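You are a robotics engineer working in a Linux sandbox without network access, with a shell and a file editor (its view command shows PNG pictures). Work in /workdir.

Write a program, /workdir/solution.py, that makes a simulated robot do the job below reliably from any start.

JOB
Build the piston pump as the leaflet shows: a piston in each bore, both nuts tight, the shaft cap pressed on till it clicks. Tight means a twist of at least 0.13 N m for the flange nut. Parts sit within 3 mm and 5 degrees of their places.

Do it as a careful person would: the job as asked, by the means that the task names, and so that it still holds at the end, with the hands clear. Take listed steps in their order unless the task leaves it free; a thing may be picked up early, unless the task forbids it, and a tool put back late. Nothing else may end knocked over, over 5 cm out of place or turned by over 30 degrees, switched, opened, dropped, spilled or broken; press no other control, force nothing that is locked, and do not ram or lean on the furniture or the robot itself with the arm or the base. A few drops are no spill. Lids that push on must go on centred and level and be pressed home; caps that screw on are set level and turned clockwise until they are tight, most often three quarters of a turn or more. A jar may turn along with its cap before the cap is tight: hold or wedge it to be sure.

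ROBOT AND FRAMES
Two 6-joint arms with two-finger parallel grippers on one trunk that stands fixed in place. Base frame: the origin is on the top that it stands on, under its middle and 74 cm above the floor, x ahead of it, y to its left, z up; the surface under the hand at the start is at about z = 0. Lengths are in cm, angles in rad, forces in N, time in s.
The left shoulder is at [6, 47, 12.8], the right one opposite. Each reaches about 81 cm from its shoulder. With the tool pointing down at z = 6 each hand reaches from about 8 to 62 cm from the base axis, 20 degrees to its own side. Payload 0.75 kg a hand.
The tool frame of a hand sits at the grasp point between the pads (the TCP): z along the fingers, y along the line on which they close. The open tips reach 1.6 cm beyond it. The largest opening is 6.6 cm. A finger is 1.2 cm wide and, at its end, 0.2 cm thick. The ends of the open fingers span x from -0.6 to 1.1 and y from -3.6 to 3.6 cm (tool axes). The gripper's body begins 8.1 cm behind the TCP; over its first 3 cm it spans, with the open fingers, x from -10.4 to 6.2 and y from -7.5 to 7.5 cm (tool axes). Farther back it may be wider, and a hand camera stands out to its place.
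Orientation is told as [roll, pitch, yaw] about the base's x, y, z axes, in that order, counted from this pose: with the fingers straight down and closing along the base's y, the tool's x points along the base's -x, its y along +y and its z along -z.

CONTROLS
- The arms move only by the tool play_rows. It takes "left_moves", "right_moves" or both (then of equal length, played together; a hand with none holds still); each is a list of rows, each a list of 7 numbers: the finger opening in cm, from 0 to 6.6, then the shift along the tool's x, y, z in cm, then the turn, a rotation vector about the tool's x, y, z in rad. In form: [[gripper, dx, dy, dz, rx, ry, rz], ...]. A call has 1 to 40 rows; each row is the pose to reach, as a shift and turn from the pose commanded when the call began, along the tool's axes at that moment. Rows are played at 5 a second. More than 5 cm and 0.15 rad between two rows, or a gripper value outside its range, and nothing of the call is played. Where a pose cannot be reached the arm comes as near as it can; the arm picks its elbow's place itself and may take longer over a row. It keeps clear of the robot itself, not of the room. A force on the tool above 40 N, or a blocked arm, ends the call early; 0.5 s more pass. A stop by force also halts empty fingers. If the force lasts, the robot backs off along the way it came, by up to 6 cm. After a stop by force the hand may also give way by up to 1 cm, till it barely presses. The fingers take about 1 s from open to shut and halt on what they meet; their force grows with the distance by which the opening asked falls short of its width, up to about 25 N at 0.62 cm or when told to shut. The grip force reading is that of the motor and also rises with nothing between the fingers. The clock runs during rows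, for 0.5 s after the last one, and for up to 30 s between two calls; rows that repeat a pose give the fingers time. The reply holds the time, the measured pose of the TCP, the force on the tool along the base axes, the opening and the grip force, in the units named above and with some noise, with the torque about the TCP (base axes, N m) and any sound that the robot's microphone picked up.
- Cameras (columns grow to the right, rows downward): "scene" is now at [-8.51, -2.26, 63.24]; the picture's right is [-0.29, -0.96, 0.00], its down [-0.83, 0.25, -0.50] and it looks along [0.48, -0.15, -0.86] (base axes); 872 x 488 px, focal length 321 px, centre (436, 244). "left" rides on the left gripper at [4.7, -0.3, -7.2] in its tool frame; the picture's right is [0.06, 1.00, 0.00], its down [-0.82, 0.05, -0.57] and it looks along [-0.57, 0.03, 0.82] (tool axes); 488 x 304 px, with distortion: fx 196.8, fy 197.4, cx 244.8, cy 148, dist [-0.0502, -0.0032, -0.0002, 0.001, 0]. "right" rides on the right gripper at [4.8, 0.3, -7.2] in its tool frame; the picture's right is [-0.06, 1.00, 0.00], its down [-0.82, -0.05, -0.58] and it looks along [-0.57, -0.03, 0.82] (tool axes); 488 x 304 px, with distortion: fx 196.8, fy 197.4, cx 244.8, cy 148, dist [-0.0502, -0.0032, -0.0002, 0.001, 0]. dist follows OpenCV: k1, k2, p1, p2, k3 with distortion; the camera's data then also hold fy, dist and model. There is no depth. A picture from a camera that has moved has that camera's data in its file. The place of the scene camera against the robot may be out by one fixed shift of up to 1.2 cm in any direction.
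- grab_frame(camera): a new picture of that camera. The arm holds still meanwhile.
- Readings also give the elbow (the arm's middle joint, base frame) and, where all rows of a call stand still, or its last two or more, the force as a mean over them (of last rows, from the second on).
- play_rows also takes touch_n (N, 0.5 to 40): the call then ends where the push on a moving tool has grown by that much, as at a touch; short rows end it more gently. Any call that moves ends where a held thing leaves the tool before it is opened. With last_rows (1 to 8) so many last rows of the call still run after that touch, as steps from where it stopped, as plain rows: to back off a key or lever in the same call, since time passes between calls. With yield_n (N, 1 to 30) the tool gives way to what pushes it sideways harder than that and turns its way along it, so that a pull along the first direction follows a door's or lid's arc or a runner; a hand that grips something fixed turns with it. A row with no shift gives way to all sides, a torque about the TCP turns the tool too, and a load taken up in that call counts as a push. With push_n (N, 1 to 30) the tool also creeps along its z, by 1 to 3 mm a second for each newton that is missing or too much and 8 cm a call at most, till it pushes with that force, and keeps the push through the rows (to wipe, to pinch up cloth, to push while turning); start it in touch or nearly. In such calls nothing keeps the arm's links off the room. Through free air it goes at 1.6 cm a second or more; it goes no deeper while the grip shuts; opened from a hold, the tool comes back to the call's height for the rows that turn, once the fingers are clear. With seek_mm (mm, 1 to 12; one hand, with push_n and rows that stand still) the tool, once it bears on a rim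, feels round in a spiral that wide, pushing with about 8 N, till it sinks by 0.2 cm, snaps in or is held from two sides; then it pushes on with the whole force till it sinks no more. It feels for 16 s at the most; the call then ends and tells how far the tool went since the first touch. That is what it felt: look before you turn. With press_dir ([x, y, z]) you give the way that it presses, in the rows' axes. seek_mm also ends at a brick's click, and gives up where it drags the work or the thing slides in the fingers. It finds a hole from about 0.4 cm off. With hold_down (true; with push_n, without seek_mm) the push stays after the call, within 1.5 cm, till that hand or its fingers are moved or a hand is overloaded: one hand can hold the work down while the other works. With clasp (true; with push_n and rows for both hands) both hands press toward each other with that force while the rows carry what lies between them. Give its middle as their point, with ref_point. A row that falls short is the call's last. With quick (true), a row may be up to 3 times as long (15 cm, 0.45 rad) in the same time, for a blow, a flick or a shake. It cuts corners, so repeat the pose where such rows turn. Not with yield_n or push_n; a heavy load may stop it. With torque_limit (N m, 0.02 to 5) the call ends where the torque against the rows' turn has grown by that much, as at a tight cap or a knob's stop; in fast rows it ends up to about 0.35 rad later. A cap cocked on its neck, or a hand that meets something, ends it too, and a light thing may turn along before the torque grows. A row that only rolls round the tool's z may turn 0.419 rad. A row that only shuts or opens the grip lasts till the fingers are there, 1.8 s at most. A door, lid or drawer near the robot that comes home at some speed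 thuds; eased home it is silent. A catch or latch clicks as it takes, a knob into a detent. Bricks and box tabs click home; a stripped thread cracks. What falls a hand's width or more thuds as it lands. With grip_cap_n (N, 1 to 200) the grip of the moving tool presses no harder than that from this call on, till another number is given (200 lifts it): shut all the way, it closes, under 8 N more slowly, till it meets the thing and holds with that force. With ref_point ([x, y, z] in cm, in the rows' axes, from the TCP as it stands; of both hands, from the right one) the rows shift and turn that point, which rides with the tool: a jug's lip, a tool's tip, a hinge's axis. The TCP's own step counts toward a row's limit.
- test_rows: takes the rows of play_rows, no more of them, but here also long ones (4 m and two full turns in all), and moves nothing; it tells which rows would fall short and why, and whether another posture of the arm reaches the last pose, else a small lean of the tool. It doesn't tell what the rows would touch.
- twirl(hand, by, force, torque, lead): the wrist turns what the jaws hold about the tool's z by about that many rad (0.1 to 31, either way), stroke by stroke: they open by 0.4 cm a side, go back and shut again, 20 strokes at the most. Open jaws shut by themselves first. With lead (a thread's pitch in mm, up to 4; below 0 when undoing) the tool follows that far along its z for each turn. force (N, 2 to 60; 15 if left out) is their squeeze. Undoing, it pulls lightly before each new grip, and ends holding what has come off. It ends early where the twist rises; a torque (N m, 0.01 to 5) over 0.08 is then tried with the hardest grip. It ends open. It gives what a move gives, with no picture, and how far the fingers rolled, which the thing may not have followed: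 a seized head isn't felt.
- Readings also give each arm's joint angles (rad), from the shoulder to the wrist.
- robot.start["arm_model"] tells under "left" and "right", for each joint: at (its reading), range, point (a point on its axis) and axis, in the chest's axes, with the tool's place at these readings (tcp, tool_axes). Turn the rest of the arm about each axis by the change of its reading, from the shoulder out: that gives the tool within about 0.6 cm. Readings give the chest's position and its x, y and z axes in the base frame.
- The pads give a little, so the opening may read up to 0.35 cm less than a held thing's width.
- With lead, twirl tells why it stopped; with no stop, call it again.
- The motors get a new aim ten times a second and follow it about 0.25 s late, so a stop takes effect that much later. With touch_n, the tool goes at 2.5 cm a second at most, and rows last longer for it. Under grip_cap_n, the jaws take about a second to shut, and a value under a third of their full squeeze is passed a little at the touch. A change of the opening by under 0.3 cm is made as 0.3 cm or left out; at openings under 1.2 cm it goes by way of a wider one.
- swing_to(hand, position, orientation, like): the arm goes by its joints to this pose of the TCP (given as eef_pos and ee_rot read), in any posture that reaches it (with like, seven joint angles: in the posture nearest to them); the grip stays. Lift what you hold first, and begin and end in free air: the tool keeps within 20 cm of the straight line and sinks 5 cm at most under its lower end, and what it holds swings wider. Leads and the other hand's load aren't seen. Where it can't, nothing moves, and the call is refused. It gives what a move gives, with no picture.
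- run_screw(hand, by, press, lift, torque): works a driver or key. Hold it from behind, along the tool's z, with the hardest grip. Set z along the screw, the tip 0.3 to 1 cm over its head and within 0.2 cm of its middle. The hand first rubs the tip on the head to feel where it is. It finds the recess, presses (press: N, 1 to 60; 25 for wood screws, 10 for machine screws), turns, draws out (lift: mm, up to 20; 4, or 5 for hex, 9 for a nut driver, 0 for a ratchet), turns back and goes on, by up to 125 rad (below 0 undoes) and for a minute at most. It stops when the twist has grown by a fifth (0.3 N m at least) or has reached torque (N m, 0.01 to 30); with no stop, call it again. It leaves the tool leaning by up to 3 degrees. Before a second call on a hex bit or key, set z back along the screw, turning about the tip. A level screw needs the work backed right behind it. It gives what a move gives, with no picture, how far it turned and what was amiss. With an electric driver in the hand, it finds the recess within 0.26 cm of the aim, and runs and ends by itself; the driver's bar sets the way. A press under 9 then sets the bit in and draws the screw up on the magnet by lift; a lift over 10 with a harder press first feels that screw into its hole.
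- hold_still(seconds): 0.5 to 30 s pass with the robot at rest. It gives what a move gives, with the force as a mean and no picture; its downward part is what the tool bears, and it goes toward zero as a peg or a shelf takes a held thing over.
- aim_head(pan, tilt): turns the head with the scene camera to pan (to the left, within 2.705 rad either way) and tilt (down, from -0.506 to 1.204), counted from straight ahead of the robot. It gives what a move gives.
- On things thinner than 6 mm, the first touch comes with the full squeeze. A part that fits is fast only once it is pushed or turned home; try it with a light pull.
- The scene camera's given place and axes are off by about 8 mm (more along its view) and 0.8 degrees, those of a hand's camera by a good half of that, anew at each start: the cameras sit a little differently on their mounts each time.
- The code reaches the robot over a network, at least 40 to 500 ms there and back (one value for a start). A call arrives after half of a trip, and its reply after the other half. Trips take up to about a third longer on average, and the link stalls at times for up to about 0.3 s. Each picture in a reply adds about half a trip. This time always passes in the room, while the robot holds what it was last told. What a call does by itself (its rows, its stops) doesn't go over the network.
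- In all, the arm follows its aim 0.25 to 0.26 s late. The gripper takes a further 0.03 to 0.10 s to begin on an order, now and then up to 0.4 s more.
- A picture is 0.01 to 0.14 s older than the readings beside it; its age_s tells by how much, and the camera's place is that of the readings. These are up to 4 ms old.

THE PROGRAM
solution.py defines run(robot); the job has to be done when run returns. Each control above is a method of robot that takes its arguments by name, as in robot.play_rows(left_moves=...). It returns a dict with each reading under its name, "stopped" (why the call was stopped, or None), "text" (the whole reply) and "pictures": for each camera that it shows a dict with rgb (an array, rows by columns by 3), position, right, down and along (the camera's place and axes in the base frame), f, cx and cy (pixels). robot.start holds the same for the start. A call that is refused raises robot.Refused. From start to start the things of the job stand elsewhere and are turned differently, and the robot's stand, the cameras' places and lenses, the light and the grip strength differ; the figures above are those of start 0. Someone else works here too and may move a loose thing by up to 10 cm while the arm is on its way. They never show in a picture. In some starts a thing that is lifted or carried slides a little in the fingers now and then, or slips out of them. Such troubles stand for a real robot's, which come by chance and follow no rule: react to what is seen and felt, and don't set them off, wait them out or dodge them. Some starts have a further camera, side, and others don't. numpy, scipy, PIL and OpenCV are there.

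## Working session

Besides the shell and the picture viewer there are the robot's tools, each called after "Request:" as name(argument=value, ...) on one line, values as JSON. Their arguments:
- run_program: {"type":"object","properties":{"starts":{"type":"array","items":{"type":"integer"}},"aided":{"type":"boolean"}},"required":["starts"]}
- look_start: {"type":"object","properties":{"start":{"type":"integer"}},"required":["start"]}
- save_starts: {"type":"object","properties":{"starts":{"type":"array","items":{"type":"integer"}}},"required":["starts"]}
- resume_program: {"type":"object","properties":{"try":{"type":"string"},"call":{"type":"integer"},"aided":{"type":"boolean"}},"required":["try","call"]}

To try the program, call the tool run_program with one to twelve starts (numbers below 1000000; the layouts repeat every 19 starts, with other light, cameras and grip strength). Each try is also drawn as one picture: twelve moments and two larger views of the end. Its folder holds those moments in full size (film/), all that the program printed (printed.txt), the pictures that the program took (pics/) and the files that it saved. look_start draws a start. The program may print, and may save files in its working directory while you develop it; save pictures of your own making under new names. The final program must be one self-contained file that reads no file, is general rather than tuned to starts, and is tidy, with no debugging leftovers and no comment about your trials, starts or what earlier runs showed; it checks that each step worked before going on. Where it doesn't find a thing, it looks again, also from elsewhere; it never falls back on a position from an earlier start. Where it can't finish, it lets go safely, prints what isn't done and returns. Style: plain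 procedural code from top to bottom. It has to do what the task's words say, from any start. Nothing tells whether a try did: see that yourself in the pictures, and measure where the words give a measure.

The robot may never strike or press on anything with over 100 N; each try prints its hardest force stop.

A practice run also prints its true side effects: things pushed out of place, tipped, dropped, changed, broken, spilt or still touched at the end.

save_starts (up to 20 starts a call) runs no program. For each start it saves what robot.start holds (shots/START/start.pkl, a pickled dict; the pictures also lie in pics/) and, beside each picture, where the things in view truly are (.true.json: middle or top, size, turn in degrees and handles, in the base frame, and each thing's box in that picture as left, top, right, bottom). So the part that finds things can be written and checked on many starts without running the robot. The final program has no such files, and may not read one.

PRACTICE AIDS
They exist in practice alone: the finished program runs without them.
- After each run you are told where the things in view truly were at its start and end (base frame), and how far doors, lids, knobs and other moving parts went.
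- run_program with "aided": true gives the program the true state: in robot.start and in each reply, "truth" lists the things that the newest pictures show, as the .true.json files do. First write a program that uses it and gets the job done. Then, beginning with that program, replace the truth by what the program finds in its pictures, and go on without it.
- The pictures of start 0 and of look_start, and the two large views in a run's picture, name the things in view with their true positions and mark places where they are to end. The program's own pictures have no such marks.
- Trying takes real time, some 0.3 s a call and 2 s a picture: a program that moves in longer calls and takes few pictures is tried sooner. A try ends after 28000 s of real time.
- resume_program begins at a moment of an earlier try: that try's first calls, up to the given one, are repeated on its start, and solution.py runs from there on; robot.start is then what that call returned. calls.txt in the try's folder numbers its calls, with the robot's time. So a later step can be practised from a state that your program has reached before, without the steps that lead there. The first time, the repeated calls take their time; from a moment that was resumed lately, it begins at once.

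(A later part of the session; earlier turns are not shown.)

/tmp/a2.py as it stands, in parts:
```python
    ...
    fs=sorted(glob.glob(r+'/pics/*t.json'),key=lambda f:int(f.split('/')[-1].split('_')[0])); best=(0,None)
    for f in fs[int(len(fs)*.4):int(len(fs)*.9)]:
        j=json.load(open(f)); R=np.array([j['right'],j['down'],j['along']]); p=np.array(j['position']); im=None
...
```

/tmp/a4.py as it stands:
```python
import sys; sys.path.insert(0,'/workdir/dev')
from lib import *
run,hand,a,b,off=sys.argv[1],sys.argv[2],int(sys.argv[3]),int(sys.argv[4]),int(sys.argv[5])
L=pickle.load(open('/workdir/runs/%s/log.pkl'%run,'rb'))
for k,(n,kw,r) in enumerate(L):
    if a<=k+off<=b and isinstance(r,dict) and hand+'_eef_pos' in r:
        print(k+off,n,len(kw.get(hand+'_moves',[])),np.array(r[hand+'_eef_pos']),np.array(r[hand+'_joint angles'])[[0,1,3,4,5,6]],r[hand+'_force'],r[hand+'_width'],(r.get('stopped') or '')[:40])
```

View /tmp/m1.png

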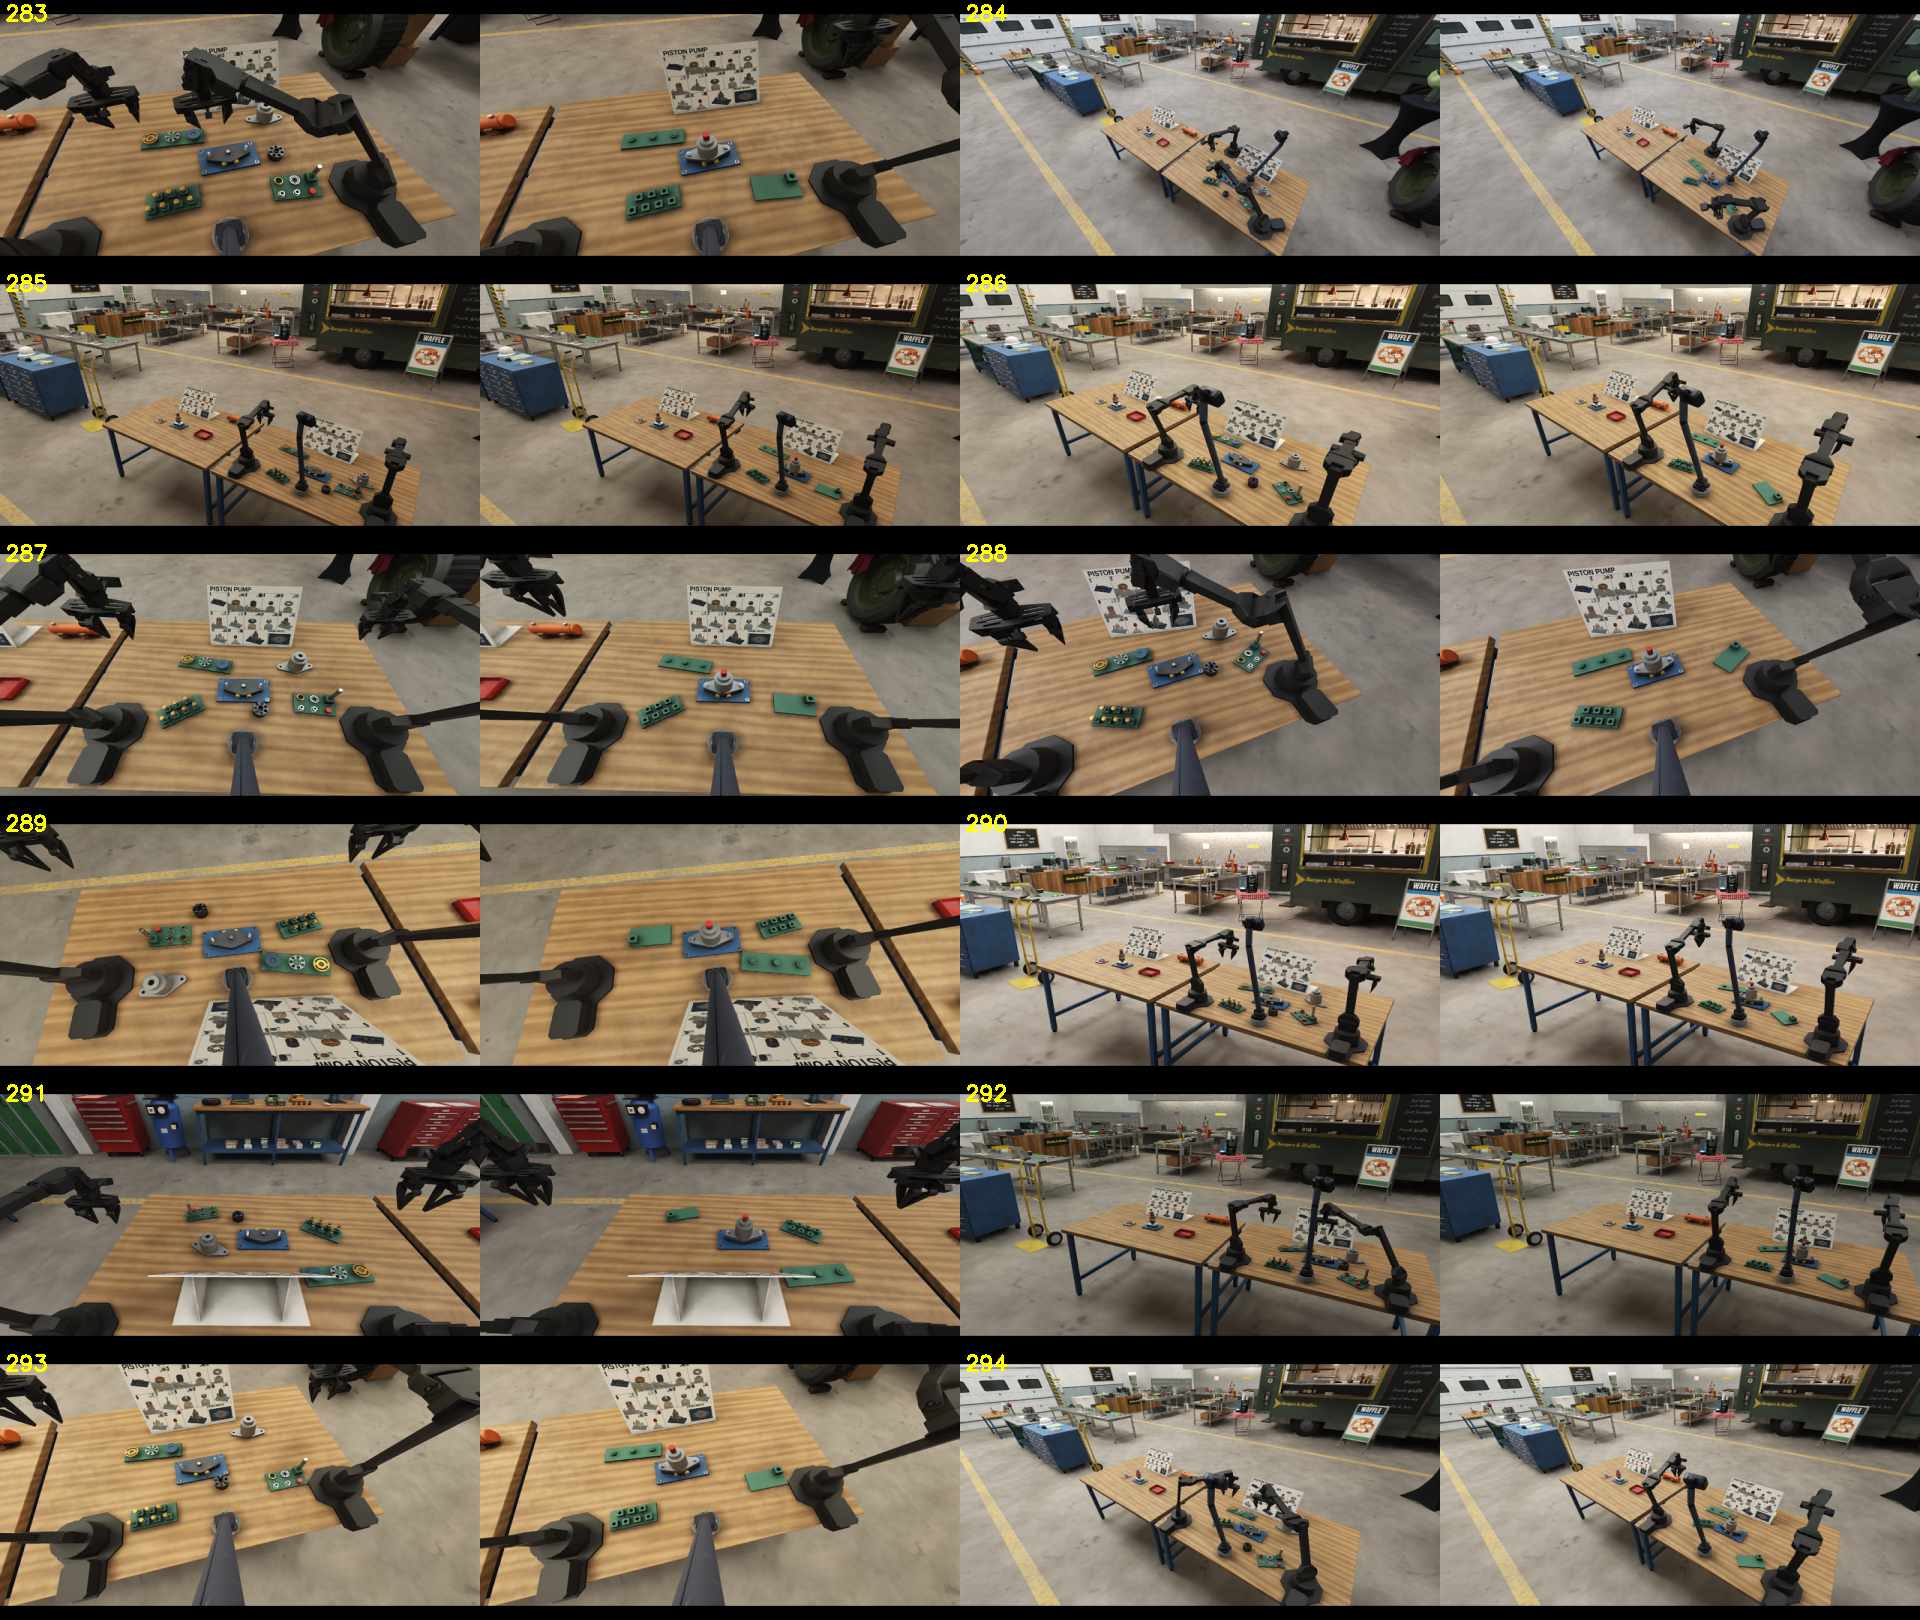

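View /tmp/a2.png

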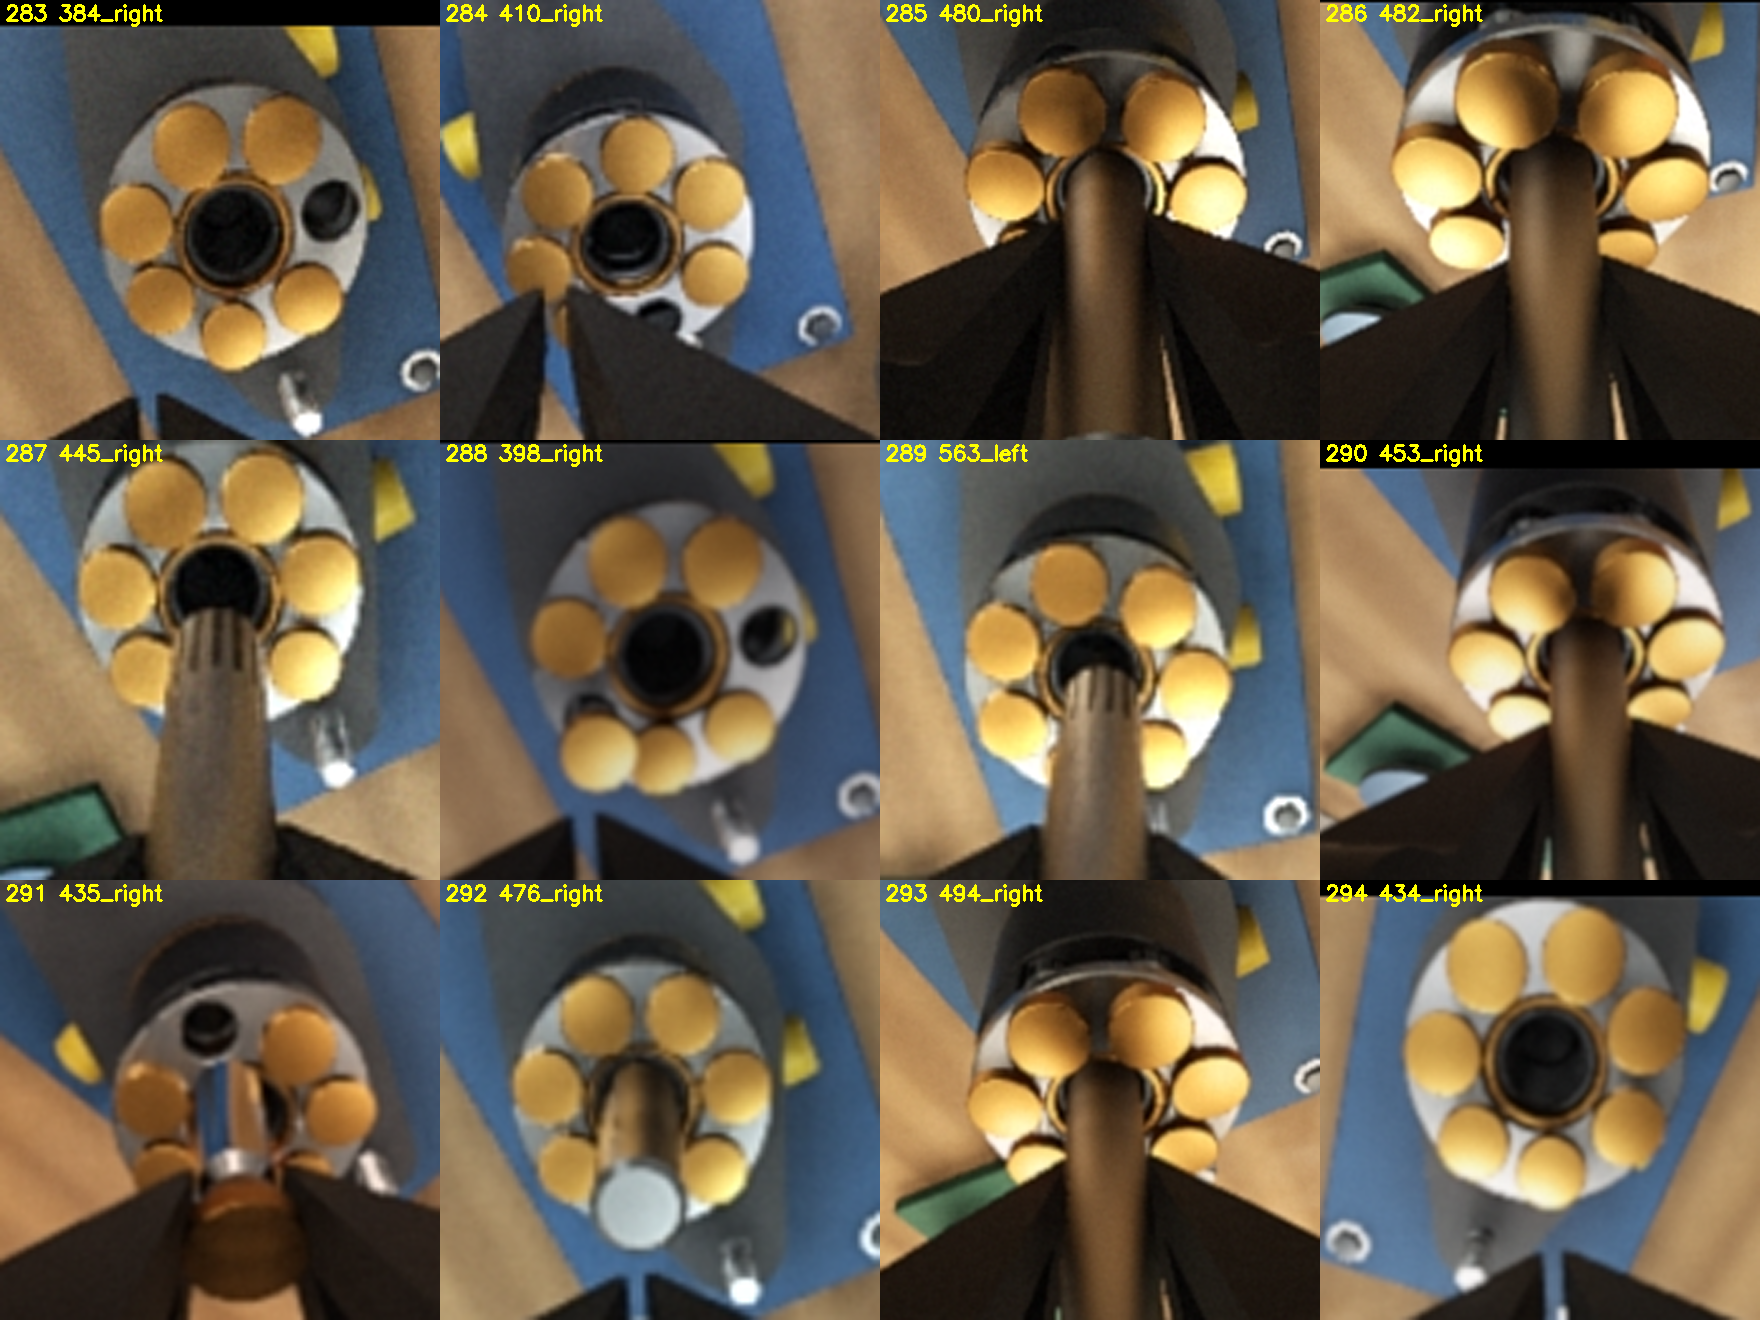

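View /tmp/a3.png

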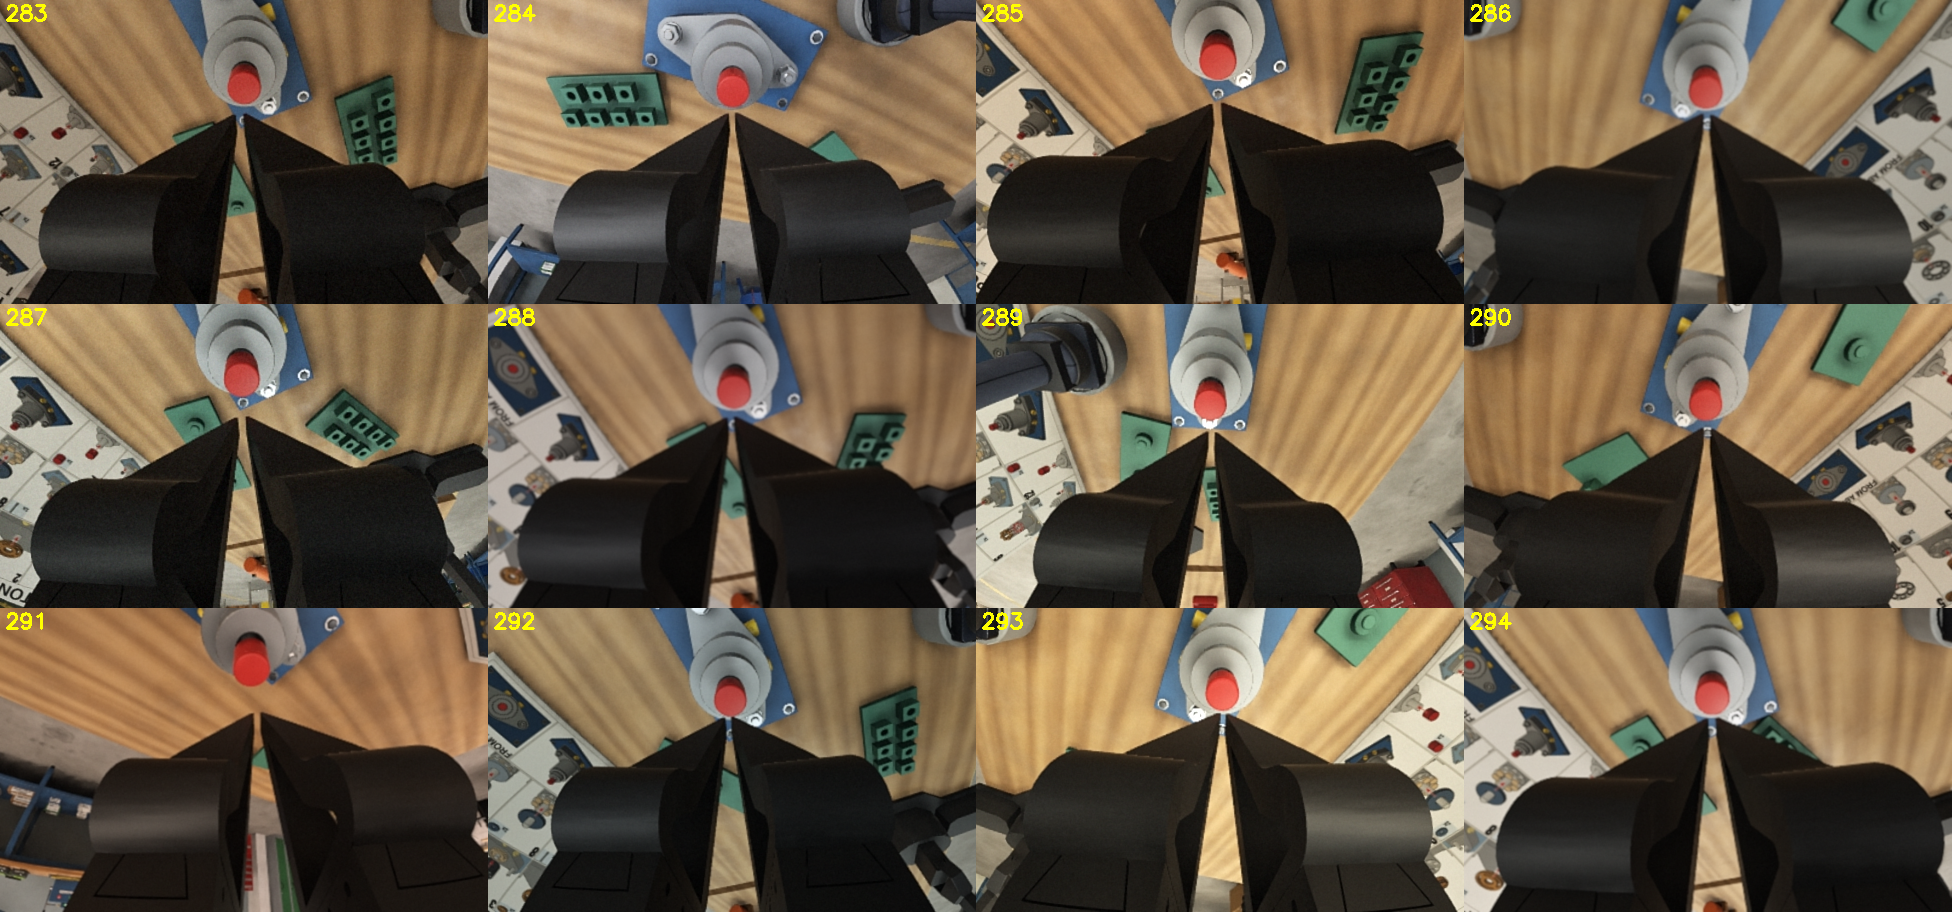

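```bash
cd /workdir; sed -e 's/    s=int(r.split(.start.)\[-1\]); L=s%19/    s=int(r.split("start")[-1]); L=s%19; lo={283:424,284:456,288:458,291:462}.get(s)\n    if not lo: continue/' -e 's/for f in fs\[int(len(fs)\*.4):int(len(fs)\*.9)\]:/for f in [f for f in fs if lo<int(f.split("\/")[-1].split("_")[0])<lo+110]:/' /tmp/a2.py > /tmp/a4.py; python3 /tmp/a4.py 101; for s in 284 290; do grep -n -i "swing\|stop" runs/101_start$s/calls.txt | tr '\n' ';'; echo; done; cmp solution.py dev/final_v22.py && echo final
```

```text
2:2 6.4 s swing_to;4:4 10.1 s swing_to;723:723 1188.0 s swing_to;799:799 1303.1 s swing_to;988:988 1608.4 s swing_to;
2:2 3.0 s swing_to;4:4 6.5 s swing_to;696:696 1071.9 s swing_to;761:761 1166.5 s swing_to;940:940 1460.0 s swing_to;956:956 1479.6 s swing_to;
final
```

View /tmp/a2.png

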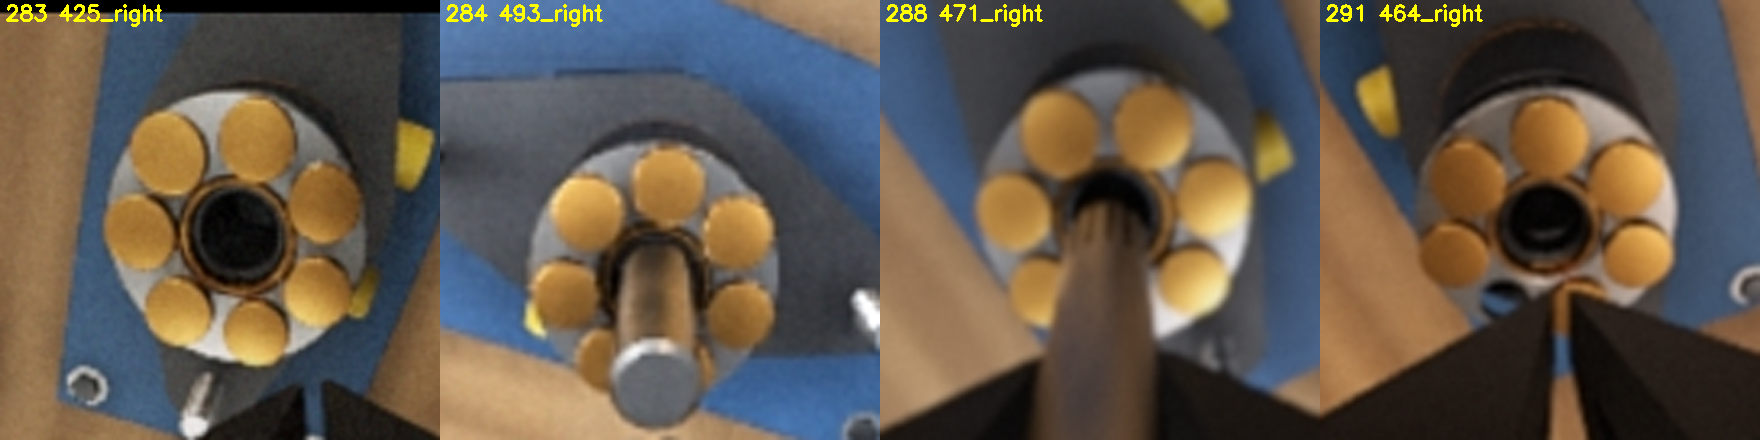

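```bash
cd /workdir; sed -i 's/lo={283:424,284:456,288:458,291:462}/lo={291:505}/; s/lo+110/lo+200/' /tmp/a4.py; python3 /tmp/a4.py 101
```

```text
(no output)
```

View /tmp/a2.png

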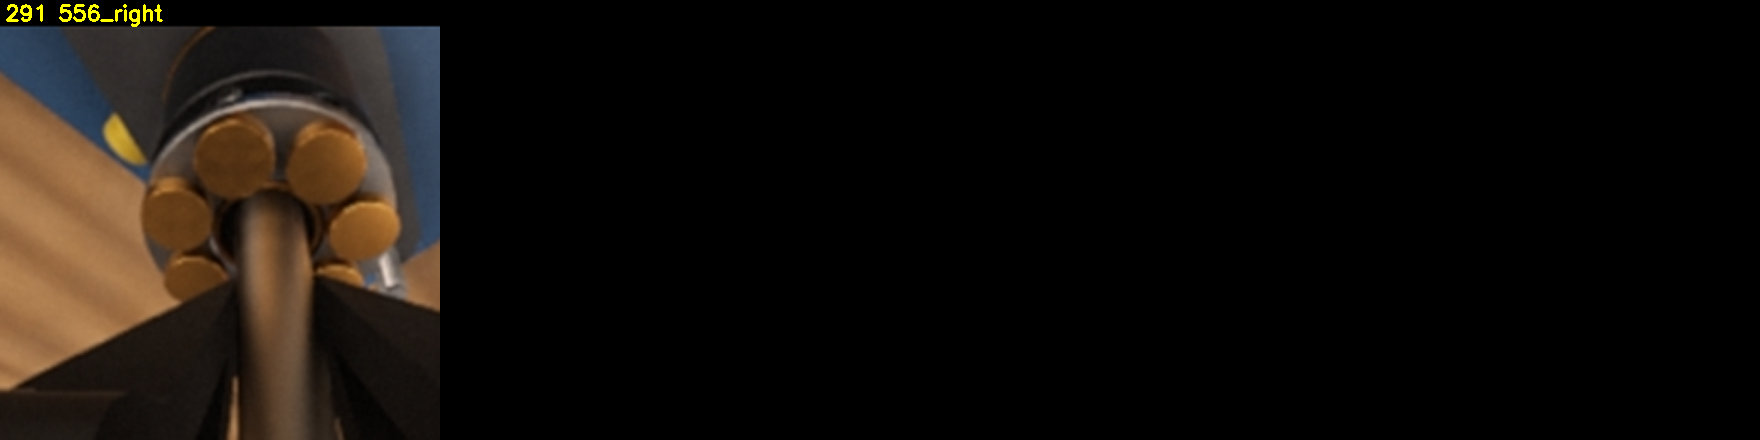

